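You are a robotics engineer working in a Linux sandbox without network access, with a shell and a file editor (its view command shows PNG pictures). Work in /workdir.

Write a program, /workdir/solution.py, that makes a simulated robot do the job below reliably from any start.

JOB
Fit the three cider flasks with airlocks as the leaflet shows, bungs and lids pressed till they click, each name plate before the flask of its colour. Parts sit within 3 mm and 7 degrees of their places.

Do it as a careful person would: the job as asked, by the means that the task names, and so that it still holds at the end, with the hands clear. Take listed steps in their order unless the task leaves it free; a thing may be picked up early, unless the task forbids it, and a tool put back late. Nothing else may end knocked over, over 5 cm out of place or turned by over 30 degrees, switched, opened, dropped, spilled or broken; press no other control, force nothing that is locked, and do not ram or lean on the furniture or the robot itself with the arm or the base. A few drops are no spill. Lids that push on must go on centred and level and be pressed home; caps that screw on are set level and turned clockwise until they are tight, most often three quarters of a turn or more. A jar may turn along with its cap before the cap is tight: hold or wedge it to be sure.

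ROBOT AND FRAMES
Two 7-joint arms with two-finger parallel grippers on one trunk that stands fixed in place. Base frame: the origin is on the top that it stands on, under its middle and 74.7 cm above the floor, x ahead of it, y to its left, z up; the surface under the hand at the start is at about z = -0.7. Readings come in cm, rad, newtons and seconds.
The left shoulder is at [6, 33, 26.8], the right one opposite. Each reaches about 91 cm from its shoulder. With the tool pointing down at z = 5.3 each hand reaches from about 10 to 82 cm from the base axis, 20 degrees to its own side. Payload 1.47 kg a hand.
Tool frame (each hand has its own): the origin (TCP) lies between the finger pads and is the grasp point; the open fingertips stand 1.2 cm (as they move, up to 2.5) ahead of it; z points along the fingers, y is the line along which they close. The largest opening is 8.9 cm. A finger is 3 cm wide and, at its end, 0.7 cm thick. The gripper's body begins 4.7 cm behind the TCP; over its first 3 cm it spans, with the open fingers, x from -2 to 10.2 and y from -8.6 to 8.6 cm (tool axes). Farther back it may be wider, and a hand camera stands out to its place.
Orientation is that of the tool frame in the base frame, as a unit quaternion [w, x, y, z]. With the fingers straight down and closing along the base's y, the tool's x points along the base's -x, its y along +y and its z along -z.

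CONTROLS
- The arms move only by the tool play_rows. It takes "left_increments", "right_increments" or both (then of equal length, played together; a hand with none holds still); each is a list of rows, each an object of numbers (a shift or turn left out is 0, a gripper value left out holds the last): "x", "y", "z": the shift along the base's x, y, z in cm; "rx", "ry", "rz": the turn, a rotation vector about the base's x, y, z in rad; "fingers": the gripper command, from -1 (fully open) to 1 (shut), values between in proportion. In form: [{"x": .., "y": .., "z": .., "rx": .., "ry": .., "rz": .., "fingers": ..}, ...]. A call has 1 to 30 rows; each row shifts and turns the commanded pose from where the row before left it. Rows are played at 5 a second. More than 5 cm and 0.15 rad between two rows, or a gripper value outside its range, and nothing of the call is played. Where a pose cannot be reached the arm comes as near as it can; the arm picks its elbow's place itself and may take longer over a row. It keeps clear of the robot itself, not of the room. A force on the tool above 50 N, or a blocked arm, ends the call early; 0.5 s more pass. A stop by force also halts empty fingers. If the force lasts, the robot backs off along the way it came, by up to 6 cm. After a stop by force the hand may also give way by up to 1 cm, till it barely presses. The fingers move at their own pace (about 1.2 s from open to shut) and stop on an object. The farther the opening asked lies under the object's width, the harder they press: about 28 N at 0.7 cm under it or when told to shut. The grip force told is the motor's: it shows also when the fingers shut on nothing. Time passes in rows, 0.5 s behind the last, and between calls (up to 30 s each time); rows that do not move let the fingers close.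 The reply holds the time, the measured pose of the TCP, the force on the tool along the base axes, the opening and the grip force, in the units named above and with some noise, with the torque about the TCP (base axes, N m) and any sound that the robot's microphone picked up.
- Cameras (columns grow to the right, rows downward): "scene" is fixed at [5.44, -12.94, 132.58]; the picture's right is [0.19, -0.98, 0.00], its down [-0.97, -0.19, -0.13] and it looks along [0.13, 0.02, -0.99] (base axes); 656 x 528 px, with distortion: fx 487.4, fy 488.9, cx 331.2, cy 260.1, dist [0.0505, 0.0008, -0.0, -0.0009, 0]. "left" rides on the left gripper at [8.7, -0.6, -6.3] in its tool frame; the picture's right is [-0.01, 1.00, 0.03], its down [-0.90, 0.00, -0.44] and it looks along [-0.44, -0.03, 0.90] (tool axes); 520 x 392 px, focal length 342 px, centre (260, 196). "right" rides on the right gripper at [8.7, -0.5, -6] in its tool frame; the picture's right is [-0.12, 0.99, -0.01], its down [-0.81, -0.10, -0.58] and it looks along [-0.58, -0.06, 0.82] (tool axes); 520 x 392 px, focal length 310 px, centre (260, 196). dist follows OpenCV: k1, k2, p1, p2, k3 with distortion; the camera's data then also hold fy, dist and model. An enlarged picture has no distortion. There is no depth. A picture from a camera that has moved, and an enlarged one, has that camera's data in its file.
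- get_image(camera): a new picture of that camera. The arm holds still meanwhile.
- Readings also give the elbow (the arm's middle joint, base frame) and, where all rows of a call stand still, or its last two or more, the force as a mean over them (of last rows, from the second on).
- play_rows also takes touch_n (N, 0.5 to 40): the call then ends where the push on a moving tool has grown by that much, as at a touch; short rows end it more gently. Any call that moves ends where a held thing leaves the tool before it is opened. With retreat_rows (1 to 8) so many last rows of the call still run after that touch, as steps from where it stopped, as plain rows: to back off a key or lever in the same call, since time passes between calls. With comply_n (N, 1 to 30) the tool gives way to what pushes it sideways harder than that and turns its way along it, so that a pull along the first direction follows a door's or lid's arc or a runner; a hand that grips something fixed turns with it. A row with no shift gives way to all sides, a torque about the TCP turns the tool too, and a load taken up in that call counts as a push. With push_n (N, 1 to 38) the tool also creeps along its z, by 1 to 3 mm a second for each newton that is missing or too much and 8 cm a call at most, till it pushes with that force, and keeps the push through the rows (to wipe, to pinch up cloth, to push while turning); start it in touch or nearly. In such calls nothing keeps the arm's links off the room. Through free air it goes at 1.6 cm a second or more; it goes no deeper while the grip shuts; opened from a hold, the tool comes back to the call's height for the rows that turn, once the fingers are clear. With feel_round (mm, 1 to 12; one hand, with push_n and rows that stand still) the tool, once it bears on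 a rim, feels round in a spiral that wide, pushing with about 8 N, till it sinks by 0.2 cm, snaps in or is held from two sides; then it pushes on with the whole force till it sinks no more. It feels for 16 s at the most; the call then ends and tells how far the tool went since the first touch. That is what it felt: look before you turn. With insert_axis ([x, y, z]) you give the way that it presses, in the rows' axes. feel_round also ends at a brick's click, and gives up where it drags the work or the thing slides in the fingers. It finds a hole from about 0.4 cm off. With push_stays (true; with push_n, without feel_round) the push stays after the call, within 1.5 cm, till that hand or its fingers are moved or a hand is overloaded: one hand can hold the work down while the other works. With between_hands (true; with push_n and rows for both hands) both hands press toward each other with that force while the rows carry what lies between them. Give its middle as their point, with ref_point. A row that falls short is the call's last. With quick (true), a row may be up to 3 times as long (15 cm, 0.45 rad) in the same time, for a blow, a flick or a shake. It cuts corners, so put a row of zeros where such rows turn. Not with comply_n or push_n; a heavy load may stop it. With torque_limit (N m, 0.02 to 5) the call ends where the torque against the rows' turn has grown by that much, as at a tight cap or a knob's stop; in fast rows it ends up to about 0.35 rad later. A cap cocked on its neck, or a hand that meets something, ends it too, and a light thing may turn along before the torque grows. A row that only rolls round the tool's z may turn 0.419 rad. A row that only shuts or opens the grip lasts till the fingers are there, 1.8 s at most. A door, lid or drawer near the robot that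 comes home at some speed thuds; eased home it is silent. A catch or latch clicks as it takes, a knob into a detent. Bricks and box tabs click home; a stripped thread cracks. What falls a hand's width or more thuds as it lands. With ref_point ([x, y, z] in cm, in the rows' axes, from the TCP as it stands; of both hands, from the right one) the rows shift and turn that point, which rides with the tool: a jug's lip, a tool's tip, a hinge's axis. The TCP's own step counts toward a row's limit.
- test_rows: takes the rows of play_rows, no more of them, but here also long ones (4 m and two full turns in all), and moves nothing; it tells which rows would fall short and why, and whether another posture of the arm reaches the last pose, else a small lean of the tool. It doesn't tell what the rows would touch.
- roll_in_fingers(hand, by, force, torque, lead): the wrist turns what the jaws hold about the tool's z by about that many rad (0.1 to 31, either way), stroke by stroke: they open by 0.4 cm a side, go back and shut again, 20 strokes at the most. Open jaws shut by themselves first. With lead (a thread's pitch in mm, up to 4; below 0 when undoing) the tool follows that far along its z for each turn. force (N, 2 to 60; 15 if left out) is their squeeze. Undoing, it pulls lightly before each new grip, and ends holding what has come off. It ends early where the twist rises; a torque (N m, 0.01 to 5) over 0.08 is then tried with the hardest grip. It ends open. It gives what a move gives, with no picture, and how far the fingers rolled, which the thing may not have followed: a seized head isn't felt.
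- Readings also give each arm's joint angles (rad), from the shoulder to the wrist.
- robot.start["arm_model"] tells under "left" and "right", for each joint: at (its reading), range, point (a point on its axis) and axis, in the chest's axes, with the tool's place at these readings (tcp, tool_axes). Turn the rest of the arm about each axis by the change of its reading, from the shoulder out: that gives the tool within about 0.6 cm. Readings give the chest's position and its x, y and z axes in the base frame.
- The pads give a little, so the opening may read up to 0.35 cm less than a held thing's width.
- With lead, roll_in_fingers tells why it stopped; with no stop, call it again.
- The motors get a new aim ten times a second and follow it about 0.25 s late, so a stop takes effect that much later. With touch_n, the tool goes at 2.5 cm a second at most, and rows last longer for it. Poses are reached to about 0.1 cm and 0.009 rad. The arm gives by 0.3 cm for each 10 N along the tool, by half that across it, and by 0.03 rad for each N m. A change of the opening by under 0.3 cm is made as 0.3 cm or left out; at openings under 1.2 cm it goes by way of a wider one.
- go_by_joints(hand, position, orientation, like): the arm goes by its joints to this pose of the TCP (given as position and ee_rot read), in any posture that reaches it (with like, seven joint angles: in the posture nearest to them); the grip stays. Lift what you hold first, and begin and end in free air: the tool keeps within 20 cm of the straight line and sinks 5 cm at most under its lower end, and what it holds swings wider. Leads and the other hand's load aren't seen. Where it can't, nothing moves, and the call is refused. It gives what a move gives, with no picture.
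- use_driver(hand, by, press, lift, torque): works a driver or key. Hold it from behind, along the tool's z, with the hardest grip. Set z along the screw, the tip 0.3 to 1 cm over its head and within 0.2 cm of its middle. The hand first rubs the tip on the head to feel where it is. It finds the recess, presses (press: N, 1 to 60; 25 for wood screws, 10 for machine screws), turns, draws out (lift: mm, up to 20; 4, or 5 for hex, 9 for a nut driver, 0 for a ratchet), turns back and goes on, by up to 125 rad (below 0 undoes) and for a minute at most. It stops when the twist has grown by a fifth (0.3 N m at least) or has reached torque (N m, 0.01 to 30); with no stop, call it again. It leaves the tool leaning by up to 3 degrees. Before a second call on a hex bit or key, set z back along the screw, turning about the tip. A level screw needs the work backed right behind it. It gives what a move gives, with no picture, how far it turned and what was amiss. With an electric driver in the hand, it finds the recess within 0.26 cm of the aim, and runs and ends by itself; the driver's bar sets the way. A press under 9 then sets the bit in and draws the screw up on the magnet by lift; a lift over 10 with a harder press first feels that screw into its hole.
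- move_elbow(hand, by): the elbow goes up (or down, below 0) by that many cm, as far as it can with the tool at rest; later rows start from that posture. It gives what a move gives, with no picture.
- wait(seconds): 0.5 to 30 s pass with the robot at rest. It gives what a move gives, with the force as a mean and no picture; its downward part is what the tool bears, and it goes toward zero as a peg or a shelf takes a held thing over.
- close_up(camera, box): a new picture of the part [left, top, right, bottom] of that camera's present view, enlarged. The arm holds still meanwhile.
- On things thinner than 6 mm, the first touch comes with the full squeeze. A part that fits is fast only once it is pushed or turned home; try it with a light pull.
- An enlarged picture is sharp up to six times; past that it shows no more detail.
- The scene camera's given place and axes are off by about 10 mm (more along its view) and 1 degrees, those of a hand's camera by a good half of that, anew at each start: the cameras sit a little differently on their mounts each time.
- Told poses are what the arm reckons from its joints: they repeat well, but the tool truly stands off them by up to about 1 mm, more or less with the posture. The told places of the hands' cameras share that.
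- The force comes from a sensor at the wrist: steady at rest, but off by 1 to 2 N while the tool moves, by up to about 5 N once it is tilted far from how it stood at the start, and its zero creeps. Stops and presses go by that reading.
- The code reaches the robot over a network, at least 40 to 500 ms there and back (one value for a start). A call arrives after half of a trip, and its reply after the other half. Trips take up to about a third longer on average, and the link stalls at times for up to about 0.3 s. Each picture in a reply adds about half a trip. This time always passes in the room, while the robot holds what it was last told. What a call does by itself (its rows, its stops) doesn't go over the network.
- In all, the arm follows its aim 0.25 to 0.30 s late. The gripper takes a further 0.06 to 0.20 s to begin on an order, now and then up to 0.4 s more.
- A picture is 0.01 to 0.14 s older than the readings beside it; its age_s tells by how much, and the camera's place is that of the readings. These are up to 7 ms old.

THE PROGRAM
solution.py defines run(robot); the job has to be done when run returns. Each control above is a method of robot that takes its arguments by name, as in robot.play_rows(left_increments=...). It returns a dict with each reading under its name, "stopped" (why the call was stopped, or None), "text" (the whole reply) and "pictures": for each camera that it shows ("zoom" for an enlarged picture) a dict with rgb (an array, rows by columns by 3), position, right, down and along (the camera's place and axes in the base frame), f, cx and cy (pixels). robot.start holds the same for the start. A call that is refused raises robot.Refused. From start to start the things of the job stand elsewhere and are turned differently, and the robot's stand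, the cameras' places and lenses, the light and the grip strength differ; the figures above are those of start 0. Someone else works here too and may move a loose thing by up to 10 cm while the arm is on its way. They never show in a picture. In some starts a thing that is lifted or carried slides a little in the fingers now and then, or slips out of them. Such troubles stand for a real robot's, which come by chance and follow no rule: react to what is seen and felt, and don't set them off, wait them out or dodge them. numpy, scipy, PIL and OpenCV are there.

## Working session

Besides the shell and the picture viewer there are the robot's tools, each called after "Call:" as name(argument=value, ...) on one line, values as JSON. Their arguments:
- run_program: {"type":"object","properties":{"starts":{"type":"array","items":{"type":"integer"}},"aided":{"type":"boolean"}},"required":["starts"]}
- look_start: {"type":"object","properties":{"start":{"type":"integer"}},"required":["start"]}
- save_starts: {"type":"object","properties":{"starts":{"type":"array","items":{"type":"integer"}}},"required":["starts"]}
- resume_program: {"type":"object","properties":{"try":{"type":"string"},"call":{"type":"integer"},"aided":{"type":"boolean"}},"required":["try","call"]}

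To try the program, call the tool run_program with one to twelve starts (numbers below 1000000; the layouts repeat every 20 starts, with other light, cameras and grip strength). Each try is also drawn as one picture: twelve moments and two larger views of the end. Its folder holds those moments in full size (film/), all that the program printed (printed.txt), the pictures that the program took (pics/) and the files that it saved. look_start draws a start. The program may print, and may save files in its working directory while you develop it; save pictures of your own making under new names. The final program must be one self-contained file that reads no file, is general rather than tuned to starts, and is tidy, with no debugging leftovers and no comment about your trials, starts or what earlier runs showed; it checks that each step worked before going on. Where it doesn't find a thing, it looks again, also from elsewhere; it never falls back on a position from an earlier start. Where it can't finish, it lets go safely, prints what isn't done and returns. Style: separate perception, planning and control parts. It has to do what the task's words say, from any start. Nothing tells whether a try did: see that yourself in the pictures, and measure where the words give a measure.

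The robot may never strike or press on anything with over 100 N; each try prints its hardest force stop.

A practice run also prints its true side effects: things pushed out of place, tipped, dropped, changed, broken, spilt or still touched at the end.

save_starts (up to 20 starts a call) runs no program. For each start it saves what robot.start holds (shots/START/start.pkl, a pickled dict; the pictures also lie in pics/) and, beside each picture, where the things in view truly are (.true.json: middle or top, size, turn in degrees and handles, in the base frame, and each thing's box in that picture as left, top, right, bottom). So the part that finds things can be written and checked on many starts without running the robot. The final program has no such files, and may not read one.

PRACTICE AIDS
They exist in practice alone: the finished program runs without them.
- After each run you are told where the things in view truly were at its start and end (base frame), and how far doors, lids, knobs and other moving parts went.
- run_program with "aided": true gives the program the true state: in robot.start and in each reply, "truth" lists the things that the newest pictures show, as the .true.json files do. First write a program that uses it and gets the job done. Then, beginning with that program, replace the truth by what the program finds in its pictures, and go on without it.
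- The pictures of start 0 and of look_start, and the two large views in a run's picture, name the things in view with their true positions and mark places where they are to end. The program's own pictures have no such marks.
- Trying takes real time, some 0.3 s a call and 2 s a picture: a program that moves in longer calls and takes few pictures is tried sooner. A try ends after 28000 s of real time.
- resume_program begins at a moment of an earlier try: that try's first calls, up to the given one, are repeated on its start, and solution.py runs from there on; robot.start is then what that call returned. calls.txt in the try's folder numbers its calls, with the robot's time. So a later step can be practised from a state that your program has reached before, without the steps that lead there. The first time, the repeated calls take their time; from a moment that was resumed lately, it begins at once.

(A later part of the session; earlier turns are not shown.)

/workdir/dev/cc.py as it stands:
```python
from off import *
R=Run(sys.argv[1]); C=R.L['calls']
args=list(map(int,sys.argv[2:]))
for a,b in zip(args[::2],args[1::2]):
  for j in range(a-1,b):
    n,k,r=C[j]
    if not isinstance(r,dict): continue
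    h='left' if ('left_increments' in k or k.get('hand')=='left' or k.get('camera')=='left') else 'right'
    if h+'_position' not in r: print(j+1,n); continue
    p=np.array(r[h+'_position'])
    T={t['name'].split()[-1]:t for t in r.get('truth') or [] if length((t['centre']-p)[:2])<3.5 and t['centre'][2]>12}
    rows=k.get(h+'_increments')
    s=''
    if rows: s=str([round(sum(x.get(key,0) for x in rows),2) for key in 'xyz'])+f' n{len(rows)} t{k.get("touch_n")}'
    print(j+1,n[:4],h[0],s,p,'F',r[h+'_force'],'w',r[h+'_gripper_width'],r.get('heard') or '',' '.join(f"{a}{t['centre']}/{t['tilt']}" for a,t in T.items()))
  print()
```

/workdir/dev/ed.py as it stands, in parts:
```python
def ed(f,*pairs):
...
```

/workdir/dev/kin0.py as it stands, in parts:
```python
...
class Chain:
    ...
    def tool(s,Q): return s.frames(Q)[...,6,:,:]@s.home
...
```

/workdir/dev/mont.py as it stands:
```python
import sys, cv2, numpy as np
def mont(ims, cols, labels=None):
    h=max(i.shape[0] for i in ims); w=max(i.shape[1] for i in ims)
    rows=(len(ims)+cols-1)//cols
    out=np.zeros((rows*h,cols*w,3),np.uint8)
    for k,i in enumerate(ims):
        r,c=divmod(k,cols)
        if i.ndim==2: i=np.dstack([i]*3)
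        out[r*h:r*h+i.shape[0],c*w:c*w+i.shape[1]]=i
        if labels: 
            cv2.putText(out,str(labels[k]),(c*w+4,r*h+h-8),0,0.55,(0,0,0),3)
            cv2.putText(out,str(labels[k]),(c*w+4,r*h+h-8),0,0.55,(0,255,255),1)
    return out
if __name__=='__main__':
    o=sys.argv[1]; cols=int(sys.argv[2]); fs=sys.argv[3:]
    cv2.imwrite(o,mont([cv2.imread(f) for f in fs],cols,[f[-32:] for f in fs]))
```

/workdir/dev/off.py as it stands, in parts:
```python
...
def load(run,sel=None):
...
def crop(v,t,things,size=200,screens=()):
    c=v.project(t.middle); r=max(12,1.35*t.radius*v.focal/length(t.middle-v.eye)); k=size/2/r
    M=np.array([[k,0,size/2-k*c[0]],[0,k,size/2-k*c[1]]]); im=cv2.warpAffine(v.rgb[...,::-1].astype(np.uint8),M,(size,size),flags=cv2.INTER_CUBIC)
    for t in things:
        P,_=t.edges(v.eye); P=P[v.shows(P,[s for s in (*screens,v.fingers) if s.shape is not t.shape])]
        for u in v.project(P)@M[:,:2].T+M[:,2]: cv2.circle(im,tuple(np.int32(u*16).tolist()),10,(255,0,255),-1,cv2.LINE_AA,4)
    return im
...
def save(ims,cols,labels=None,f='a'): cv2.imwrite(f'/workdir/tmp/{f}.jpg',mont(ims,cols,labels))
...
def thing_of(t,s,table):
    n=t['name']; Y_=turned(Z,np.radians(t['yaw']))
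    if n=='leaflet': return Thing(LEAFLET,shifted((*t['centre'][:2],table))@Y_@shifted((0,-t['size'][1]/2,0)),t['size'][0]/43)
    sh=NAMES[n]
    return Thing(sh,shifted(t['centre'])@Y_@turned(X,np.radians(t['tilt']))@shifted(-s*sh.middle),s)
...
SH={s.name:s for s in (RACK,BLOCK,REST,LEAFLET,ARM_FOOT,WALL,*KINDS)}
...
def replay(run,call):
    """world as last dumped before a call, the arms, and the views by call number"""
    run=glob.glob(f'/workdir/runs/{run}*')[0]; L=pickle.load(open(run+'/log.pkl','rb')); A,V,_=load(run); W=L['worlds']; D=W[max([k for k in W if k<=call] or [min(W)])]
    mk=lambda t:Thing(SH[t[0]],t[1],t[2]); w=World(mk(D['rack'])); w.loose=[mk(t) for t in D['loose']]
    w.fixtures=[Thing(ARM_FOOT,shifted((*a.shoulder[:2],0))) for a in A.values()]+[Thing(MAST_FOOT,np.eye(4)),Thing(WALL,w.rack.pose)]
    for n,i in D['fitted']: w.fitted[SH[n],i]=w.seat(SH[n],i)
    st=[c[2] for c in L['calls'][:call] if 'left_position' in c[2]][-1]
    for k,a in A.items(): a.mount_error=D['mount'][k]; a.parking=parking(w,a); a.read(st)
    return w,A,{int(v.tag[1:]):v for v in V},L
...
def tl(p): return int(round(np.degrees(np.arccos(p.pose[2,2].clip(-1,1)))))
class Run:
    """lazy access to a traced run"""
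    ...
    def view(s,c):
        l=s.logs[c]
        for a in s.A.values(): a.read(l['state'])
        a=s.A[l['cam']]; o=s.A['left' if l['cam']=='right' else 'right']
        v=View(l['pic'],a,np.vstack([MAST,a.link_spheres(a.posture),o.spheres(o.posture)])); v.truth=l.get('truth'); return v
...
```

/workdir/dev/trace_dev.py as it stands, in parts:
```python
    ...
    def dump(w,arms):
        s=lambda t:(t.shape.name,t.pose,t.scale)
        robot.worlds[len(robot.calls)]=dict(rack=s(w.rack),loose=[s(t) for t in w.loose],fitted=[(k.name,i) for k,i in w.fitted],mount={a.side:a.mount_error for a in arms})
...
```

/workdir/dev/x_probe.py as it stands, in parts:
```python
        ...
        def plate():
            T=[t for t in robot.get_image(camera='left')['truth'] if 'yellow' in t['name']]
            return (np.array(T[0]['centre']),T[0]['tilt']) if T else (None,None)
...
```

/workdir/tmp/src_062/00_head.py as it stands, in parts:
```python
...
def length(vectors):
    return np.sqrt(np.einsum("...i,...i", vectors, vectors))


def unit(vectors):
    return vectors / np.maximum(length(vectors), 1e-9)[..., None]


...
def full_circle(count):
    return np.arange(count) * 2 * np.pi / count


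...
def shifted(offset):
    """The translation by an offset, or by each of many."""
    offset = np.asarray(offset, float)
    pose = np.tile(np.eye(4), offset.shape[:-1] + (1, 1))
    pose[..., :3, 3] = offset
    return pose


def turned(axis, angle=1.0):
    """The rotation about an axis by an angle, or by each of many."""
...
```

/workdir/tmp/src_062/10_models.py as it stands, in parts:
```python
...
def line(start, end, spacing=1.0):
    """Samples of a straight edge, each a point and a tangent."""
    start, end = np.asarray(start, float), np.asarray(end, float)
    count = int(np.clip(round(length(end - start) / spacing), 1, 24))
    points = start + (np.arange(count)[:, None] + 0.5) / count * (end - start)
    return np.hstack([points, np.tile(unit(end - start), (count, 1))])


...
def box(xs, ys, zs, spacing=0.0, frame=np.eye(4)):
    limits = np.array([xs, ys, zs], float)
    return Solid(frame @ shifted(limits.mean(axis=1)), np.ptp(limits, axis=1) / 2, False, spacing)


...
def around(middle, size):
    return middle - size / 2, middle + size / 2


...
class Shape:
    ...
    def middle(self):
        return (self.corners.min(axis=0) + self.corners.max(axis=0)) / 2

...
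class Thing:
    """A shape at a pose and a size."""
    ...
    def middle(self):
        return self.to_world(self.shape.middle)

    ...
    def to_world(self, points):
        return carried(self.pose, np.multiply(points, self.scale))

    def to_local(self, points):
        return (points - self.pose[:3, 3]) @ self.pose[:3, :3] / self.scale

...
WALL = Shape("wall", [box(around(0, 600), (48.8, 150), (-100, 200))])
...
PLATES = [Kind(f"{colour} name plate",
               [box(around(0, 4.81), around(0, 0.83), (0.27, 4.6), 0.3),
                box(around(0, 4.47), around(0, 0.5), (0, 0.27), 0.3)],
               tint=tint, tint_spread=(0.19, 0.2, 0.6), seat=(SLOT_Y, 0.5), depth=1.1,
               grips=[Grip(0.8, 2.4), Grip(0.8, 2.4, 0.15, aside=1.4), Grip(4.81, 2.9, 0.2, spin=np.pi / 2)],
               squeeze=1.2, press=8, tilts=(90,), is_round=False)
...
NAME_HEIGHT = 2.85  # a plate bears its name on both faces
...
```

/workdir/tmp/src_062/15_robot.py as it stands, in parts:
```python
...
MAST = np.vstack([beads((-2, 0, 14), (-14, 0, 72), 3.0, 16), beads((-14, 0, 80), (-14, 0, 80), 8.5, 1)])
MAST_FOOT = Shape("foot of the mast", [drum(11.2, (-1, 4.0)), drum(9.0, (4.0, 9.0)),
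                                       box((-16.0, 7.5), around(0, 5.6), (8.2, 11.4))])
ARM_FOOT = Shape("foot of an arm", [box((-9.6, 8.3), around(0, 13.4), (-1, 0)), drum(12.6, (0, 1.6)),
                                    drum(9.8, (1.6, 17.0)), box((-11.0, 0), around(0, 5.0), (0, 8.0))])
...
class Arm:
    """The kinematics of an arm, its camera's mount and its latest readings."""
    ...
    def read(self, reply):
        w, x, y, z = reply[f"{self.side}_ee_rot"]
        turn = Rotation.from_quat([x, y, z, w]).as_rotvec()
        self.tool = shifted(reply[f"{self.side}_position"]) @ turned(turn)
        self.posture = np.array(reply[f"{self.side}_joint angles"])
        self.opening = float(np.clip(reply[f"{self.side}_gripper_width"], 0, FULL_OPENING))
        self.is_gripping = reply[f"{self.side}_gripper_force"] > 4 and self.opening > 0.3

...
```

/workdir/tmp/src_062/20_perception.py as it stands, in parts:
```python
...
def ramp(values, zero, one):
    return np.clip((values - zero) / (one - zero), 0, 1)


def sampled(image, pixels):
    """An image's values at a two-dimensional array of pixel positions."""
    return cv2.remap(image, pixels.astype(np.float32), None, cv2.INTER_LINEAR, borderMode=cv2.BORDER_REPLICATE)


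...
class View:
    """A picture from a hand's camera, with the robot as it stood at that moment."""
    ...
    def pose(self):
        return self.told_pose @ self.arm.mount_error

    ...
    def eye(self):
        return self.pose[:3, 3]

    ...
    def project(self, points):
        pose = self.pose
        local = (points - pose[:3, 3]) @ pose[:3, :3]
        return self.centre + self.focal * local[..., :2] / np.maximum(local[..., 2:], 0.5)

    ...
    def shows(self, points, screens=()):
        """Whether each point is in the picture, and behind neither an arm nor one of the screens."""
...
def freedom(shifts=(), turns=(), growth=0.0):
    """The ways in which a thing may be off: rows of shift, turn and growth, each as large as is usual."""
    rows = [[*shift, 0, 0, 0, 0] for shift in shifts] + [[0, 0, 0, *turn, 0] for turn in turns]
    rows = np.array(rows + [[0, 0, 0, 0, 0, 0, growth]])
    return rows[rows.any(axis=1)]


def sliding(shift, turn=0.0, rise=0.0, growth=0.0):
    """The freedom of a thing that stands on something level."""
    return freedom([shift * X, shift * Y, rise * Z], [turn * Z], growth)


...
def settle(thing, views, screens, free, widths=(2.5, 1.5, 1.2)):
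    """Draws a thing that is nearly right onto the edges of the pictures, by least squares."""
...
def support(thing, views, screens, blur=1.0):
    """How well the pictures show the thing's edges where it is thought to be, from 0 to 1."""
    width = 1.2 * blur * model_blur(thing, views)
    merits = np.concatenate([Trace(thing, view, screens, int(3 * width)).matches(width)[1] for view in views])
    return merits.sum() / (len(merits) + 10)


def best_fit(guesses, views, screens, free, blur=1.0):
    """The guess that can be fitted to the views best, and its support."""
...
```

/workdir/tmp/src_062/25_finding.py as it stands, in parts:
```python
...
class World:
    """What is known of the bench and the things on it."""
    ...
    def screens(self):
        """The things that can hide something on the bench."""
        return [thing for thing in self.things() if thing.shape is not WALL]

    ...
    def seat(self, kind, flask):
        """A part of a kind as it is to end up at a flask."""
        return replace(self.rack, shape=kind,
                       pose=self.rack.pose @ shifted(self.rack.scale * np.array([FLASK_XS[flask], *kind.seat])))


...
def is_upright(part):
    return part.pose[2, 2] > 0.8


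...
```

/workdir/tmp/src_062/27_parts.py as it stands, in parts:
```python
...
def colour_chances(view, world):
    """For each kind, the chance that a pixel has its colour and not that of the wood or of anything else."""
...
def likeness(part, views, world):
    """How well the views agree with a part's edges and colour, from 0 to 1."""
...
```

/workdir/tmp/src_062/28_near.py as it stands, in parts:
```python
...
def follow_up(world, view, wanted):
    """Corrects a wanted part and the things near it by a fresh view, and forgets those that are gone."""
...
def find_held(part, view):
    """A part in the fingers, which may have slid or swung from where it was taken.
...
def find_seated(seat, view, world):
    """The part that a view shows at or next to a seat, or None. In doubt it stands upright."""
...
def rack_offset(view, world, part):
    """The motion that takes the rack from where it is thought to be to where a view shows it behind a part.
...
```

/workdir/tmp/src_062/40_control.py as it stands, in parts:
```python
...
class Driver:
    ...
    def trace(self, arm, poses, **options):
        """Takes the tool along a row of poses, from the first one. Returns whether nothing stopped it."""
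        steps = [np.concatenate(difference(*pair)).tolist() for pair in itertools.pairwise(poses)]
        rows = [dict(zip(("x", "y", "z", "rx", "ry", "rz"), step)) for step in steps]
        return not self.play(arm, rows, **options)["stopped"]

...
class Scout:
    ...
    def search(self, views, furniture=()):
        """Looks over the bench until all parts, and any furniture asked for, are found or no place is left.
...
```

```bash
cd /workdir/dev; cat > plate_data.py <<'E'
"""close looks at plates, with truth"""
from off import *
out=[]
for run in sys.argv[2:]:
  for d in sorted(glob.glob(f'/workdir/runs/{run}*')):
    try: R=Run(d.split('/')[-1])
    except Exception: continue
    cur=None; W=R.L['worlds']
    for l in R.txt.splitlines():
        m=re.match(r' *(\d+) +\d+ next_transfer ======== \w+ (.*?)@.*/(\d+) w([\d.]+).*seat (\w+)',l)
        if m: cur=(m[2],int(m[3]),float(m[4]),m[5]=='True')
        m=re.match(r' *(\d+) +\d+ (follow_up|find_held|find_seated) ',l)
        if not(m and cur and 'plate' in cur[0]): continue
        c=int(m[1])
        if c not in R.logs or not R.logs[c].get('truth'): continue
        T=[t for t in R.logs[c]['truth'] if t['name']==cur[0]]
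        if not T and m[2]=='find_seated':
            T=[t for k in R.logs if k>c for t in R.logs[k]['truth'] or [] if t['name']==cur[0]][:1]
        if not T: continue
        side=R.logs[c]['cam']
        out.append(dict(run=d[14:17]+'_'+d.split('start')[1],c=c,what=m[2],cur=cur,side=side,log=R.logs[c],line=l,
            start={k:(x if k!='pictures' else {s:{a:b for a,b in q.items() if a!='rgb'} for s,q in x.items()}) for k,x in R.L['start'].items()},
            world=W[max(k for k in W if k<c)],cast=R.A[side].cast,truth=T[0]))
pickle.dump(out,open(f'/workdir/data/plates{sys.argv[1]}.pkl','wb')); print(len(out))
E
cat > plate_lib.py <<'E'
from off import *
def cases(what):
    for d in sum([pickle.load(open(f'/workdir/data/plates{i}.pkl','rb')) for i in (0,1)],[]):
        if d['what']!=what: continue
        A={k:Arm(k,d['start']) for k in('left','right')}; D=d['world']
        for k,a in A.items(): a.read(d['log']['state']); a.mount_error=D['mount'][k]
        a=A[d['side']]; a.cast=d['cast']; v=View(d['log']['pic'],a,MAST[:1])
        mk=lambda t:Thing(SH[t[0]],t[1],t[2]); w=World(mk(D['rack'])); w.loose=[mk(t) for t in D['loose']]
        w.fixtures=[Thing(ARM_FOOT,shifted((*a.shoulder[:2],0))) for a in A.values()]+[Thing(MAST_FOOT,np.eye(4)),Thing(WALL,w.rack.pose)]
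        for n,i in D['fitted']: w.fitted[SH[n],i]=w.seat(SH[n],i)
        yield d,v,w,thing_of(d['truth'],w.rack.scale,w.table)
E
export OMP_NUM_THREADS=1; (timeout 500 python plate_data.py 0 042 043 044 045 046 048 051 &  timeout 500 python plate_data.py 1 054 061 062; wait)
cat > t1.py <<'E'
from plate_lib import *
for d,v,w,T in cases('find_seated'):
    m=re.search(r'find_seated \[(.*?)\]/(\d+)',d['line'])
    if not m: print(d['run'],d['line']); continue
    e=np.array(m[1].split(),float)@w.rack.pose[:3,:3]
    if length(e)>.1 or d['truth']['tilt']>0: print(d['run'],d['c'],e,m[2],'true',d['truth']['tilt'],d['cur'])
E
python t1.py
```

```text
271
330
042_121 110 [ 0.18 -0.03  0.  ] 0 true 0 ('yellow name plate', 0, 0.7, True)
042_121 164 [0.1  0.08 0.  ] 0 true 0 ('green name plate', 0, 4.5, True)
042_129 81 [ 0.13 -0.02  0.  ] 0 true 0 ('yellow name plate', 0, 5.2, True)
043_126 113 [-0.14 -0.01  0.  ] 0 true 0 ('green name plate', 0, 4.5, True)
045_138 59 [-0.08  0.06  0.  ] 0 true 0 ('yellow name plate', 0, 4.6, True)
046_92 94 [ 0.1  -0.05  0.  ] 0 true 0 ('red name plate', 0, 4.5, True)
048_25   95  203 find_seated NoneNoneNone 
048_45   92  230 find_seated NoneNoneNone 
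048_85   94  221 find_seated NoneNoneNone 
051_202 66 [ 0.19 -0.01  0.  ] 0 true 0 ('yellow name plate', 0, 0.8, True)
051_212 322 [0.1  0.12 0.  ] 0 true 0 ('green name plate', 0, 0.8, True)
051_219 160 [ 0.2  -0.03  0.  ] 0 true 0 ('red name plate', 0, 0.8, True)
054_221 138 [0.15 0.03 0.  ] 0 true 0 ('red name plate', 90, 4.4, True)
054_226 84 [0.01 0.02 0.  ] 0 true 1 ('red name plate', 0, 4.5, True)
054_227 109 [-0.1  -0.07  0.  ] 0 true 0 ('green name plate', 0, 4.5, True)
054_237 92 [0.46 0.08 0.  ] 0 true 90 ('yellow name plate', 0, 0.8, True)
054_238 85 [ 0.13 -0.03  0.  ] 0 true 0 ('red name plate', 0, 4.6, True)
054_238 112 [-0.14 -0.04  0.  ] 0 true 0 ('green name plate', 0, 4.6, True)
061_244 94 [ 0.16 -0.03  0.  ] 0 true 0 ('red name plate', 0, 4.9, True)
061_246 87 [-0.08  0.06  0.  ] 0 true 0 ('red name plate', 0, 4.5, True)
061_249  158  348 find_seated NoneNoneNone 
061_250 67 [ 0.18 -0.01  0.  ] 0 true 0 ('yellow name plate', 0, 4.5, True)
062_241 69 [-0.71  0.61 -0.27] 12 true 90 ('yellow name plate', 0, 4.4, True)
062_249 112 [-0.    0.52 -0.7 ] 1 true 90 ('red name plate', 0, 5.2, True)
062_249 141 [ 0.05  0.49 -0.64] 1 true 90 ('red name plate', 1, 5.2, True)
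062_249 168 [0.06 0.15 0.  ] 0 true 90 ('red name plate', 1, 5.2, True)
062_261 62 [-0.06 -0.08  0.  ] 0 true 0 ('yellow name plate', 0, 4.4, True)
062_261 167 [ 0.07 -0.03  0.  ] 0 true 1 ('red name plate', 0, 4.4, True)
062_261 195 [-0.14  0.01  0.  ] 0 true 0 ('green name plate', 0, 4.4, True)
```

```bash
cd /workdir/dev; cat > t1.py <<'E'
from plate_lib import *
mode=sys.argv[1]
if mode!='base':
    for K in PLATES:
        K.marks=[line((-2.4,y,4.6),(2.4,y,4.6),float(mode)) for y in (-.415,.415)]
E=[];Ls=[]
for d,v,w,T in cases('follow_up'):
    P=[p for p in w.loose if p.shape is T.shape]
    if not P or d['truth']['tilt']>2 or length(P[0].middle-T.middle)>2: continue
    p=P[0]; e0=(p.middle-T.middle)@T.pose[:3,:3]
    follow_up(w,v,p); e=(p.middle-T.middle)@T.pose[:3,:3]; l=likeness(p,[v],w); E.append(e); Ls.append(l)
    if length(e[:2])>.3 or tl(p)>2 or abs(e[2])>.3: print(d['run'],d['c'],e0,e,tl(p),'%.2f'%l,p in w.loose)
E=np.array(E); print(mode,len(E),np.sqrt((E**2).mean(0))*10,np.percentile(Ls,[2,10,50,90]))
E
export OMP_NUM_THREADS=1; (timeout 560 python t1.py base > ../tmp/p1.txt &  timeout 560 python t1.py 0.3 > ../tmp/p2.txt; wait); cat ../tmp/p1.txt ../tmp/p2.txt
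```

```text
042_121 64 [ 0.14 -0.01  0.07] [-0.25  0.29  0.07] 0 0.36 True
042_121 117 [0.13 0.   0.07] [-0.27  0.23  0.07] 0 0.41 True
042_129 57 [-0.1   0.02 -0.02] [-0.16 -0.82 -0.02] 0 0.22 True
062_241 45 [ 0.18 -0.    0.15] [-0.17 -0.32 -0.6 ] 11 0.52 True
062_263 73 [ 0.    0.34 -0.14] [ 0.14  0.39 -0.14] 0 0.59 True
base 223 [0.97 1.09 0.85] [0.35 0.44 0.52 0.66]
042_121 64 [ 0.14 -0.01  0.07] [-0.25  0.28  0.07] 0 0.46 True
042_121 117 [0.13 0.   0.07] [-0.27  0.23  0.07] 0 0.49 True
048_45 63 [-0.03  0.02  0.02] [ 0.34 -0.01  0.02] 0 0.34 True
062_263 73 [ 0.    0.34 -0.14] [ 0.14  0.39 -0.14] 0 0.65 True
0.3 223 [0.96 0.92 0.76] [0.4  0.48 0.57 0.69]
```

```bash
cd /workdir/dev; cat > t1.py <<'E'
from plate_lib import *
mode=sys.argv[1]
if mode!='base':
    for K in PLATES:
        K.marks=[line((-2.4,y,4.6),(2.4,y,4.6),.3) for y in (-.415,.415)]
E=[];F=[];ims=[];lab=[]
def swing(p,v): 
    y=v.tool[:3,1]; n=unit(np.cross(y,Z)); return np.degrees(np.arcsin(p.pose[:3,2]@n))
for d,v,w,T in cases('find_held'):
    m=re.search(r'moved \[(.*?)\] ([\d.]+)deg err\[(.*?)\]',d['line'])
    if not m or d['cur'][2]<2 or d['truth']['tilt']>1: continue
    mv,er=np.array(m[1].split(),float),np.array(m[3].split(),float)
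    y=unit(v.tool[:3,1]*(1,1,0)); n=unit(np.cross(y,Z)); B=np.array([y,n,Z]).T
    P=np.eye(4); P[:3,:3]=np.array([y,np.cross(Z,y),Z]).T; T0=replace(T,pose=P); T0.pose=shifted(T.middle-T0.middle)@P
    p=replace(T0,pose=shifted(er-mv)@T0.pose)
    h=find_held(p,v); e=np.r_[(h.middle-T.middle)@B,swing(h,v)]
    h2=settle(h,[v],(),freedom(0.3*np.eye(3),[0.1*y]),(2.5,1.5,1.2,1.0)); f=np.r_[(h2.middle-T.middle)@B,swing(h2,v)]
    E.append(e);F.append(f)
    if length(e[:2])>.2 or abs(e[3])>2 or length(f[:2])>.2 or abs(f[3])>3:
        print(d['run'],d['c'],(er-mv)@B,e,f,'%.2f %.2f'%(support(h,[v],()),support(h2,[v],())))
        if len(ims)<12: ims+=[crop(v,T,[h],380)]; lab+=[d['run']]
for X_ in (E,F): X_=np.array(X_); print(mode,len(X_),X_.mean(0)*10,X_.std(0)*10)
if mode!='base': save(ims,4,lab)
E
export OMP_NUM_THREADS=1; (timeout 560 python t1.py base > ../tmp/p1.txt &  timeout 560 python t1.py 0.3 > ../tmp/p2.txt; wait); cat ../tmp/p1.txt ../tmp/p2.txt
```

```text
042_121 129 [-0.25 -0.67 -0.05] [-0.36 -0.16 -0.18  0.16] [-0.36 -0.1  -0.22  1.05] 0.56 0.57
042_121 155 [0.06 0.23 0.1 ] [0.02 0.21 0.08 0.32] [0.03 0.1  0.19 0.49] 0.54 0.57
042_129 69 [-0.56  0.79 -0.12] [-0.49 -1.26  0.27 -0.  ] [-0.43 -1.07  0.1   1.58] 0.50 0.52
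042_129 147 [-0.01 -0.08  0.03] [-0.09 -0.06  0.11 -0.05] [-0.09 -0.12  0.1  -7.03] 0.56 0.61
043_126 79 [-0.08 -0.26 -0.08] [-0.03 -0.23 -0.04 -0.28] [-0.03 -0.08 -0.17  0.23] 0.63 0.68
043_126 105 [-0.01 -0.28 -0.13] [ 0.04 -0.25 -0.1  -0.21] [ 0.04 -0.1  -0.23  0.28] 0.62 0.66
043_127 47 [-0.05 -0.34 -0.15] [-0.06 -0.22 -0.03 -0.33] [-0.04 -0.08 -0.15  0.23] 0.65 0.67
043_127 73 [-0.03 -0.36 -0.26] [-0.03 -0.23 -0.13 -0.25] [-0.01 -0.1  -0.25  0.63] 0.63 0.66
046_81 48 [-0.21  0.05 -1.09] [-0.05  0.25 -0.15 -0.23] [-0.05  0.16 -0.1  -3.31] 0.64 0.70
046_81 77 [-0.06  0.09  0.16] [-0.05  0.1   0.17  0.09] [-0.06  0.2   0.05  1.62] 0.64 0.64
051_201 76 [-0.15 -0.27 -0.05] [-0.2  -0.15  0.07 -0.02] [-0.16  0.02 -0.08  1.2 ] 0.63 0.66
051_219 92 [ 0.    0.07 -0.04] [-0.    0.07 -0.03 -0.08] [ -0.01  -0.04  -0.11 -12.45] 0.47 0.53
054_221 58 [-0.16 -0.41 -0.06] [-0.23 -0.03 -0.08  0.12] [-0.23  0.03 -0.12  1.41] 0.70 0.68
054_221 128 [-0.16 -0.5  -0.17] [-0.19  0.08 -0.17  0.07] [-0.18  0.11 -0.17  0.58] 0.58 0.58
054_229 81 [ 0.12  0.01 -0.24] [ 0.1   0.08 -0.17 -0.04] [ 0.1   0.18 -0.26  0.52] 0.64 0.66
054_229 107 [ 0.04  0.05 -0.19] [ 0.02  0.1  -0.14 -0.03] [ 0.02  0.23 -0.27  1.03] 0.66 0.69
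054_234 99 [ 0.03  0.1  -0.05] [ 0.    0.16  0.02 -0.04] [ 0.    0.24 -0.05  0.57] 0.63 0.64
061_241 100 [-0.27 -0.35 -0.11] [-0.34 -0.28  0.04 -0.2 ] [-0.26  0.13 -0.1   0.86] 0.49 0.57
061_246 50 [0.1  0.22 0.09] [0.18 0.21 0.09 0.2 ] [0.18 0.17 0.14 0.62] 0.59 0.62
061_246 105 [0.02 0.22 0.04] [0.1  0.22 0.03 0.3 ] [0.1  0.2  0.06 1.26] 0.58 0.61
061_248 52 [ 0.08  0.08 -0.01] [ 0.23  0.08 -0.02  0.04] [ 0.22  0.15 -0.03  2.12] 0.68 0.70
061_248 77 [ 0.11 -0.01 -0.03] [ 0.27  0.01 -0.01 -0.06] [ 0.25  0.09 -0.02  2.23] 0.64 0.66
061_248 102 [0.04 0.16 0.06] [0.17 0.14 0.04 0.08] [0.16 0.19 0.01 1.08] 0.65 0.65
062_241 57 [ 0.47  0.21 -0.98] [-0.07  0.74 -0.51  1.45] [-0.09  0.73 -0.51  0.6 ] 0.51 0.56
062_241 137 [-0.22 -0.41 -0.09] [-0.2   0.1  -0.68  0.25] [-0.19  0.17 -0.75  1.42] 0.59 0.60
062_251 64 [0.03 0.16 0.11] [ 0.08  0.19  0.14 -0.1 ] [0.09 0.33 0.04 0.94] 0.64 0.67
062_251 133 [-0.06  0.04 -0.06] [0.07 0.11 0.01 0.02] [ 0.08  0.19 -0.07  0.67] 0.63 0.65
062_261 50 [-0.    0.28 -0.83] [-0.21  0.33 -0.33  0.07] [-0.21  0.4  -0.35  1.54] 0.63 0.63
062_261 52 [-0.19  0.37 -0.31] [-0.2   0.37 -0.31  0.02] [-0.19  0.4  -0.31  0.87] 0.64 0.63
062_261 130 [ 0.03 -0.1  -0.85] [-0.1  -0.26 -0.42  0.11] [-0.1  -0.27 -0.44  0.24] 0.69 0.69
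062_261 132 [-0.12 -0.2  -0.39] [-0.12 -0.2  -0.39  0.11] [-0.12 -0.21 -0.4   0.29] 0.68 0.69
062_261 155 [ 0.13  0.21 -0.87] [-0.09  0.2  -0.88  0.43] [-0.09  0.26 -0.95  4.73] 0.52 0.60
062_261 157 [-0.17  0.17 -0.35] [-0.17  0.17 -0.34  0.05] [-0.16  0.23 -0.39  1.19] 0.66 0.66
062_261 185 [-0.18 -0.05 -0.09] [-0.15  0.05  0.01 -0.18] [-0.09  0.23 -0.16  0.89] 0.54 0.63
base 128 [-0.19  0.18 -0.69  0.66] [1.04 1.71 1.88 2.17]
base 128 [-0.16  0.78 -1.23  6.57] [ 0.97  1.57  1.92 16.09]
042_121 129 [-0.25 -0.67 -0.05] [-0.36 -0.18 -0.15  0.18] [-0.36 -0.08 -0.23  1.37] 0.58 0.59
042_121 155 [0.06 0.23 0.1 ] [0.03 0.22 0.09 0.75] [0.03 0.15 0.14 1.29] 0.58 0.60
042_129 69 [-0.56  0.79 -0.12] [-0.43 -0.02 -0.01  0.3 ] [-0.39  0.15 -0.16  1.72] 0.49 0.51
042_129 147 [-0.01 -0.08  0.03] [-0.08 -0.06  0.11 -0.1 ] [-0.09 -0.11  0.1  -6.74] 0.62 0.66
043_126 79 [-0.08 -0.26 -0.08] [-0.03 -0.23 -0.05 -0.05] [-0.03 -0.05 -0.19  0.66] 0.65 0.69
043_126 105 [-0.01 -0.28 -0.13] [ 0.04 -0.26 -0.1  -0.18] [ 0.04 -0.06 -0.25  0.79] 0.63 0.67
043_127 47 [-0.05 -0.34 -0.15] [-0.06 -0.22 -0.03 -0.26] [-0.04 -0.05 -0.17  0.65] 0.66 0.68
043_127 73 [-0.03 -0.36 -0.26] [-0.04 -0.23 -0.13 -0.11] [-0.01 -0.08 -0.26  0.98] 0.64 0.68
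046_81 48 [-0.21  0.05 -1.09] [-0.06  0.17  0.17  0.03] [-0.05  0.19  0.16  0.49] 0.68 0.67
046_81 77 [-0.06  0.09  0.16] [-0.07  0.11  0.18  0.41] [-0.07  0.23  0.03  2.09] 0.62 0.64
046_81 103 [0.03 0.13 0.22] [0.02 0.13 0.22 0.16] [0.02 0.22 0.11 1.1 ] 0.69 0.69
051_201 76 [-0.15 -0.27 -0.05] [-0.2  -0.15  0.07  0.06] [-0.16  0.03 -0.09  1.37] 0.65 0.68
051_211 60 [ 0.05  0.15 -0.06] [ 0.05  0.15 -0.06  0.11] [ 0.05  0.21 -0.12  0.74] 0.69 0.70
051_219 92 [ 0.    0.07 -0.04] [-0.    0.07 -0.03 -0.08] [ -0.01  -0.04  -0.11 -12.45] 0.47 0.53
054_220 170 [-0.13 -0.21 -0.47] [-0.08 -0.21 -0.47 -0.59] [-0.11 -0.1  -0.19 -0.4 ] 0.51 0.58
054_221 58 [-0.16 -0.41 -0.06] [-0.28 -0.32  0.08 -0.25] [-0.23  0.03 -0.11  1.36] 0.61 0.71
054_221 128 [-0.16 -0.5  -0.17] [-0.18  0.07 -0.17 -0.08] [-0.18  0.13 -0.17  0.96] 0.61 0.61
054_221 157 [0.04 0.11 0.05] [-0.01  0.15  0.09  0.43] [-0.01  0.23  0.01  1.26] 0.67 0.68
054_226 102 [ 0.04 -0.05  0.02] [ 0.03 -0.    0.06 -0.02] [ 0.04  0.2  -0.12  1.25] 0.64 0.67
054_229 55 [-0.02  0.02 -0.14] [-0.04  0.08 -0.09  0.34] [-0.04  0.2  -0.22  1.71] 0.64 0.67
054_229 81 [ 0.12  0.01 -0.24] [ 0.1   0.08 -0.17  0.09] [ 0.1   0.21 -0.29  0.95] 0.66 0.69
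054_229 107 [ 0.04  0.05 -0.19] [ 0.02  0.1  -0.14  0.24] [ 0.02  0.26 -0.29  1.41] 0.69 0.72
054_234 99 [ 0.03  0.1  -0.05] [0.   0.17 0.02 0.03] [ 0.01  0.26 -0.06  0.91] 0.63 0.65
054_238 50 [ 0.04 -0.12 -0.16] [-0.   -0.01 -0.07 -0.12] [ 0.02  0.22 -0.3   1.38] 0.67 0.74
054_238 75 [-0.01 -0.13 -0.22] [-0.02 -0.03 -0.13 -0.19] [-0.    0.21 -0.37  1.14] 0.62 0.73
061_241 100 [-0.27 -0.35 -0.11] [-0.34 -0.28  0.03 -0.34] [-0.29 -0.06 -0.07  2.93] 0.54 0.59
061_246 50 [0.1  0.22 0.09] [0.18 0.23 0.1  0.47] [0.18 0.2  0.11 1.05] 0.59 0.61
061_246 105 [0.02 0.22 0.04] [0.1  0.23 0.05 0.62] [0.1  0.25 0.01 2.12] 0.59 0.65
061_248 52 [ 0.08  0.08 -0.01] [0.23 0.1  0.01 0.36] [ 0.21  0.16 -0.06  1.53] 0.69 0.72
061_248 77 [ 0.11 -0.01 -0.03] [0.27 0.03 0.01 0.32] [ 0.25  0.08 -0.04  1.29] 0.67 0.69
061_248 102 [0.04 0.16 0.06] [0.17 0.15 0.05 0.27] [0.16 0.19 0.01 1.15] 0.68 0.70
062_241 57 [ 0.47  0.21 -0.98] [ 0.48 -0.08 -0.09  0.11] [ 0.48 -0.11 -0.08  0.77] 0.41 0.41
062_241 137 [-0.22 -0.41 -0.09] [-0.22  0.12 -0.15  0.27] [-0.2   0.2  -0.23  1.41] 0.66 0.67
062_251 64 [0.03 0.16 0.11] [0.08 0.19 0.15 0.02] [0.09 0.35 0.03 1.3 ] 0.65 0.68
062_251 133 [-0.06  0.04 -0.06] [0.07 0.12 0.01 0.16] [ 0.08  0.22 -0.09  1.17] 0.66 0.68
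062_261 50 [-0.    0.28 -0.83] [-0.19  0.26 -0.29 -0.05] [-0.19  0.31 -0.31  0.43] 0.68 0.66
062_261 52 [-0.19  0.37 -0.31] [-0.2   0.38 -0.3   0.13] [-0.19  0.41 -0.31  0.96] 0.66 0.66
062_261 79 [ 0.07  0.11 -1.73] [-0.13  0.15 -0.28  0.12] [-0.13  0.21 -0.37  1.22] 0.69 0.71
062_261 130 [ 0.03 -0.1  -0.85] [-0.1  -0.27 -0.43  0.06] [-0.1  -0.27 -0.44  0.05] 0.72 0.72
062_261 132 [-0.12 -0.2  -0.39] [-0.12 -0.21 -0.39  0.07] [-0.11 -0.23 -0.45  0.01] 0.71 0.71
062_261 155 [ 0.13  0.21 -0.87] [-0.1   0.25 -0.39  0.16] [-0.1   0.31 -0.44  1.02] 0.68 0.69
062_261 157 [-0.17  0.17 -0.35] [-0.17  0.18 -0.34  0.14] [-0.16  0.23 -0.39  1.15] 0.67 0.69
062_261 185 [-0.18 -0.05 -0.09] [-0.1   0.06  0.01 -0.02] [-0.09  0.26 -0.18  1.49] 0.57 0.65
0.3 128 [-0.15  0.23 -0.44  2.01] [1.11 1.18 1.46 2.62]
0.3 128 [-0.12  1.02 -1.22 10.13] [ 1.05  1.08  1.47 15.2 ]
```

```bash
cd /workdir/dev; cat > t2.py <<'E'
from off import *
for K in PLATES: K.marks=[line((-2.4,y,4.6),(2.4,y,4.6),.3) for y in (-.415,.415)]
R=Run('062_start254'); w=R.world(126); v=R.view(126); seat=w.seat(PLATES[0],0)
C=R.L['calls']; z=v.tool[2,3]-C[128][2]['left_position'][2]
p=replace(seat,pose=shifted((0.06,.12,z+.11))@seat.pose); y=v.tool[:3,1]; x=v.tool[:3,0]; zz=v.tool[:3,2]
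def rep(h): print((h.middle-p.middle)@seat.pose[:3,:3],np.degrees(h.pose[:3,2]@seat.pose[:3,1]).round(1),support(h,[v],()))
rep(p); H=[p]
for s in (.1,.3):
    h=settle(p,[v],(),freedom(0.3*np.eye(3),[s*y]),(4,2.5,1.5,1.2,1.0)); rep(h); H.append(h)
h,_=best_fit([p], [v], (), freedom([0.6 * x, 0.1 * y, 0.6 * zz], [0.2 * y])); rep(h); H.append(h)
v2=R.view(134); f=find_seated(seat,v2,w); print(f.middle-seat.middle,tl(f))
save([crop(v,p,[h],400) for h in H]+[crop(v2,seat,[replace(q,pose=rack_offset(v2,w,seat)@q.pose)],400) for q in (seat,f)],3)
E
python t2.py; python cc.py 062_start254 123 133
```

```text
[0. 0. 0.] 0.0 0.45838680032597406
[ 0.09  0.1  -0.04] 1.7 0.5029813320183295
[ 0.09  0.1  -0.04] 1.7 0.503134411047325
[-0.1  -0.53  0.21] 19.3 0.5401656288241622
[-0.46 -0.05  0.  ] 0
123 play l [2.59, 0.38, -6.54] n3 tNone [ 25.82 -15.46   6.92] F [-0.5, -0.4, -0.2] w 4.8  
124 get_image
125 play l [0.62, 0.08, 0.54] n2 tNone [ 26.47 -15.47   7.47] F [-0.3, -0.3, -0.4] w 4.8  
126 get_image
127 play l [-0.03, 0.11, -0.01] n1 tNone [ 26.41 -15.33   7.54] F [-0.1, -0.4, -0.6] w 4.8  
128 play l [0.03, -0.03, -0.98] n3 t4.0 [ 26.48 -15.35   6.51] F [-0.5, -0.1, -0.5] w 4.8  
129 play l [0.0, 0.0, -2.25] n9 t4.0 [ 26.47 -15.4    5.17] F [0.1, -0.8, 0.4] w 4.8  
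130 play l [0.0, 0.0, -1.2] n5 t8 [ 26.47 -15.39   5.18] F [-0.3, -0.3, 0.3] w 4.8  
131 play l [0, 0, 0] n2 tNone [ 26.47 -15.39   5.18] F [-0.4, -0.3, -0.3] w 5.53  
132 play l [-0.06, 0.06, 2.36] n1 tNone [ 26.4  -15.25   7.54] F [-0.4, -0.7, -0.5] w 5.53  
133 play l [-3.11, -0.67, 5.98] n3 tNone [ 23.25 -15.96  13.54] F [-0.4, -0.5, -0.6] w 5.53  
```

View /workdir/tmp/a.jpg

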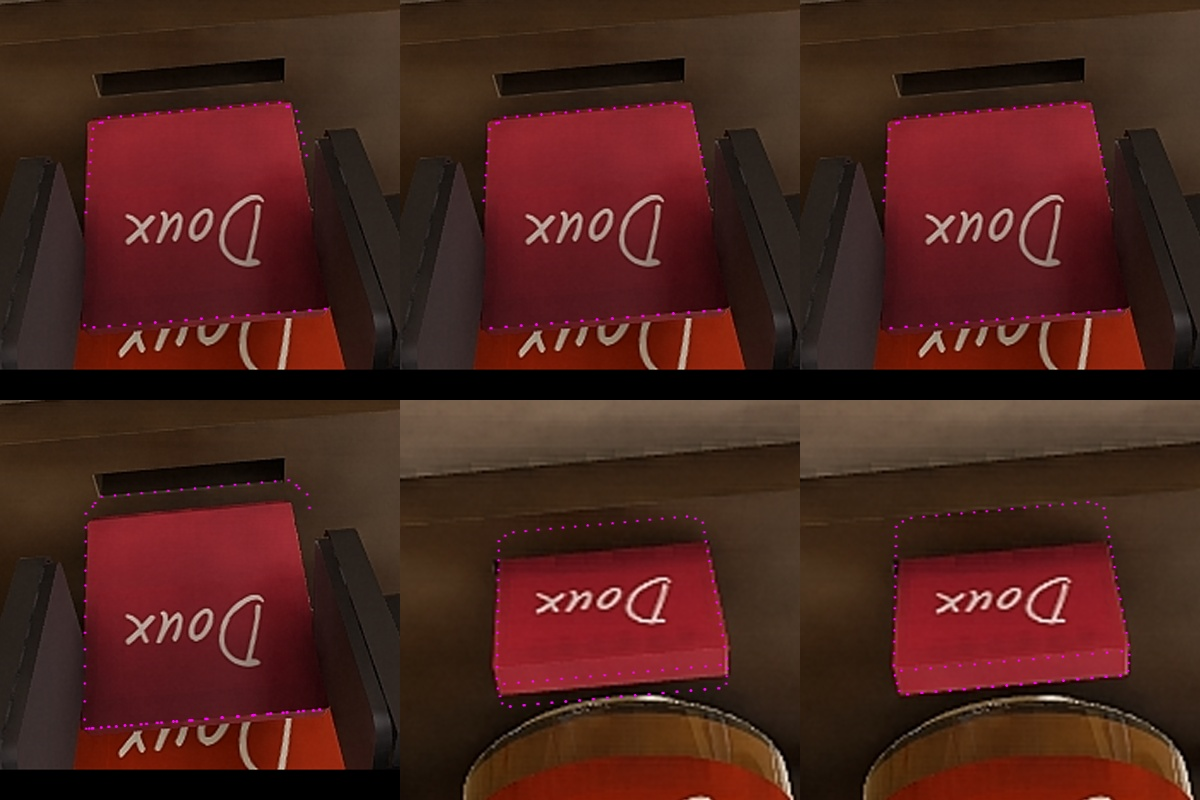

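```bash
cd /workdir/dev; cat > e.py <<'E'
from ed import ed
ed('10_models.py','''                box(around(0, 4.47), around(0, 0.5), (0, 0.27), 0.3)],
''','''                box(around(0, 4.47), around(0, 0.5), (0, 0.27), 0.3)],
               [line((-2.4, y, 4.6), (2.4, y, 4.6), 0.3) for y in around(0, 0.83)],
''')
E
python e.py; cd ..; python dev/build.py; cd dev; cat > t2.py <<'E'
import re,glob,numpy as np
E={}
for d in sorted(glob.glob('/workdir/runs/0[56]*')):
    f=(glob.glob(d+'/trace.txt')+[d+'/printed.txt'])[0]; cur=''
    for l in (open(f) if glob.glob(f) else []):
        m=re.match(r' *(\d+) +\d+ next_transfer ======== \w+ (.*?)@.*/(\d+) w([\d.]+)',l)
        if m: cur=m[2].split()[-1]
        m=re.match(rf' *(\d+) +\d+ find_seated \[(.*?)\]/(\d+)',l)
        if m: E.setdefault(cur,[]).append(round(float(np.linalg.norm(np.array(m[2].split(),float))),2))
for k,e in E.items(): print(k,len(e),sorted(e)[::-1][:22])
E
python t2.py; cat > t1.py <<'E'
from plate_lib import *
def inks(plate, views, screens):
    face = np.mgrid[-1.9:2:0.1, 0:1, -1.9:2:0.1].reshape(3, -1).T
    ink = np.zeros(len(face))
    for view in views:
        facing = unit(plate.to_local(view.eye))[1]
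        points = plate.to_world(face + plate.shape.middle + np.copysign(0.4, facing) * Y)
        colours = sampled(view.rgb, view.project(points)[None])[0]
        side=int(np.sqrt(len(face))); grid=colours.reshape(side,side,3)
        ground=cv2.medianBlur(np.uint8(grid),9).reshape(-1,3)
        ink += ramp(abs(facing), 0.2, 0.4) * length(colours - ground)*view.shows(points,[*screens,view.fingers])
    spins = turned(Y, full_circle(4))
    heights = face @ spins[:, :3, 2].T + plate.shape.middle[2]
    return ink @ ramp(np.abs(heights - NAME_HEIGHT), 0.9, 0.3)/400,facing
ims=[];lab=[];out=[]
for what in ('follow_up','find_seated'):
  for d,v,w,T in cases(what):
    if what=='follow_up':
        P=[p for p in w.loose if p.shape is T.shape]
        if not P or length(P[0].middle-T.middle)>2 or not is_upright(P[0]): continue
        colour_chances(v,w); p,_=best_fit(P[:1],[v],w.screens(),sliding(.4,.08))
    else:
        s=min((w.seat(T.shape,i) for i in range(3)),key=lambda s:length(s.middle-T.middle)); colour_chances(v,w); p,_=best_fit([s],[v],w.screens(),sliding(.25))
    k,f=inks(p,[v],[s for s in w.screens() if s.shape is not p.shape])
    r=k[1:].max()/(k[0]+1e-3); out.append((r,d['run'],d['c'],what,d['truth']['tilt'],k,round(f,2),crop(v,p,[p],200)))
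out.sort(key=lambda o:-o[0]); print(len(out))
sel=[o for i,o in enumerate(out) if i<20 or o[4]>20]
for o in sel: print('%.2f'%o[0],*o[1:-1])
save([o[-1] for o in sel],7,[f'{o[1]} {o[2]}' for o in sel])
E
timeout 560 python t1.py
```

```text
2626 lines
plate 149 [0.97, 0.87, 0.81, 0.47, 0.44, 0.42, 0.2, 0.19, 0.18, 0.16, 0.16, 0.16, 0.15, 0.14, 0.14, 0.14, 0.13, 0.12, 0.12, 0.1, 0.1, 0.1]
cup 139 [0.18, 0.16, 0.14, 0.13, 0.13, 0.13, 0.11, 0.11, 0.11, 0.11, 0.1, 0.1, 0.1, 0.1, 0.1, 0.1, 0.1, 0.09, 0.09, 0.09, 0.09, 0.09]
bell 139 [0.19, 0.17, 0.15, 0.14, 0.14, 0.14, 0.14, 0.13, 0.13, 0.13, 0.13, 0.13, 0.13, 0.12, 0.12, 0.11, 0.11, 0.11, 0.1, 0.1, 0.09, 0.09]
bung 5 [0.65, 0.64, 0.64, 0.6, 0.55]
430
6.17 062_241 69 find_seated 90 [ 2.67 14.54 16.47 15.44] -0.66
1.17 062_241 74 follow_up 90 [12.31 12.1   1.56 14.4 ] -0.61
1.11 062_249 168 find_seated 90 [34.44 38.31 15.62  5.75] -0.47
1.09 062_249 112 find_seated 90 [35.45 38.52 13.61  4.78] -0.4
1.08 062_249 141 find_seated 90 [29.93 32.31 12.83  5.25] -0.39
1.02 062_249 87 follow_up 90 [21.75 22.21  9.25  4.47] -0.42
0.92 062_249 146 follow_up 90 [36.61 33.82 10.37  6.53] -0.47
0.86 062_249 119 follow_up 90 [30.42 26.12  7.01  5.7 ] -0.38
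0.86 061_249 184 follow_up 59 [62.91 52.27 53.84 39.31] 0.39
0.67 061_247 62 follow_up 0 [17.75  6.49  4.47 11.86] -0.37
0.66 051_217 117 find_seated 0 [41.44 13.79 11.31 27.37] -0.41
0.66 061_247 82 find_seated 0 [35.23 12.17 11.64 23.22] -0.39
0.66 042_121 117 follow_up 0 [26.78 10.04  4.83 17.59] -0.49
0.65 061_247 37 follow_up 0 [8.69 3.76 3.5  5.67] -0.37
0.65 045_138 86 find_seated 0 [48.26 15.97 13.43 31.47] -0.4
0.65 043_124 72 follow_up 0 [41.84 27.27 10.12 14.34] 0.37
0.65 054_227 62 follow_up 0 [32.43 12.16  7.99 21.05] -0.4
0.65 061_246 65 follow_up 0 [21.2   7.74  6.51 13.71] -0.39
0.64 046_81 63 follow_up 0 [25.06  8.65  4.91 16.08] -0.37
0.64 051_212 73 follow_up 0 [42.19 26.97  7.23 14.35] 0.38
0.61 061_249 158 find_seated 59 [36.95 21.15  4.74 22.59] -0.86
0.58 061_249 179 follow_up 59 [60.51 35.37  4.3  26.79] 0.61
0.56 061_249 206 follow_up 59 [74.1  41.61  7.43 36.41] 0.54
0.00 054_237 65 follow_up 90 [0. 0. 0. 0.] 0.01
0.00 061_249 211 follow_up 59 [0. 0. 0. 0.] 0.05
0.00 061_249 235 follow_up 59 [0. 0. 0. 0.] 0.04
0.00 048_25 95 find_seated 90 [0. 0. 0. 0.] -0.08
0.00 048_45 92 find_seated 87 [0. 0. 0. 0.] -0.09
0.00 048_85 94 find_seated 89 [0. 0. 0. 0.] -0.06
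0.00 054_237 92 find_seated 90 [0. 0. 0. 0.] -0.08
```

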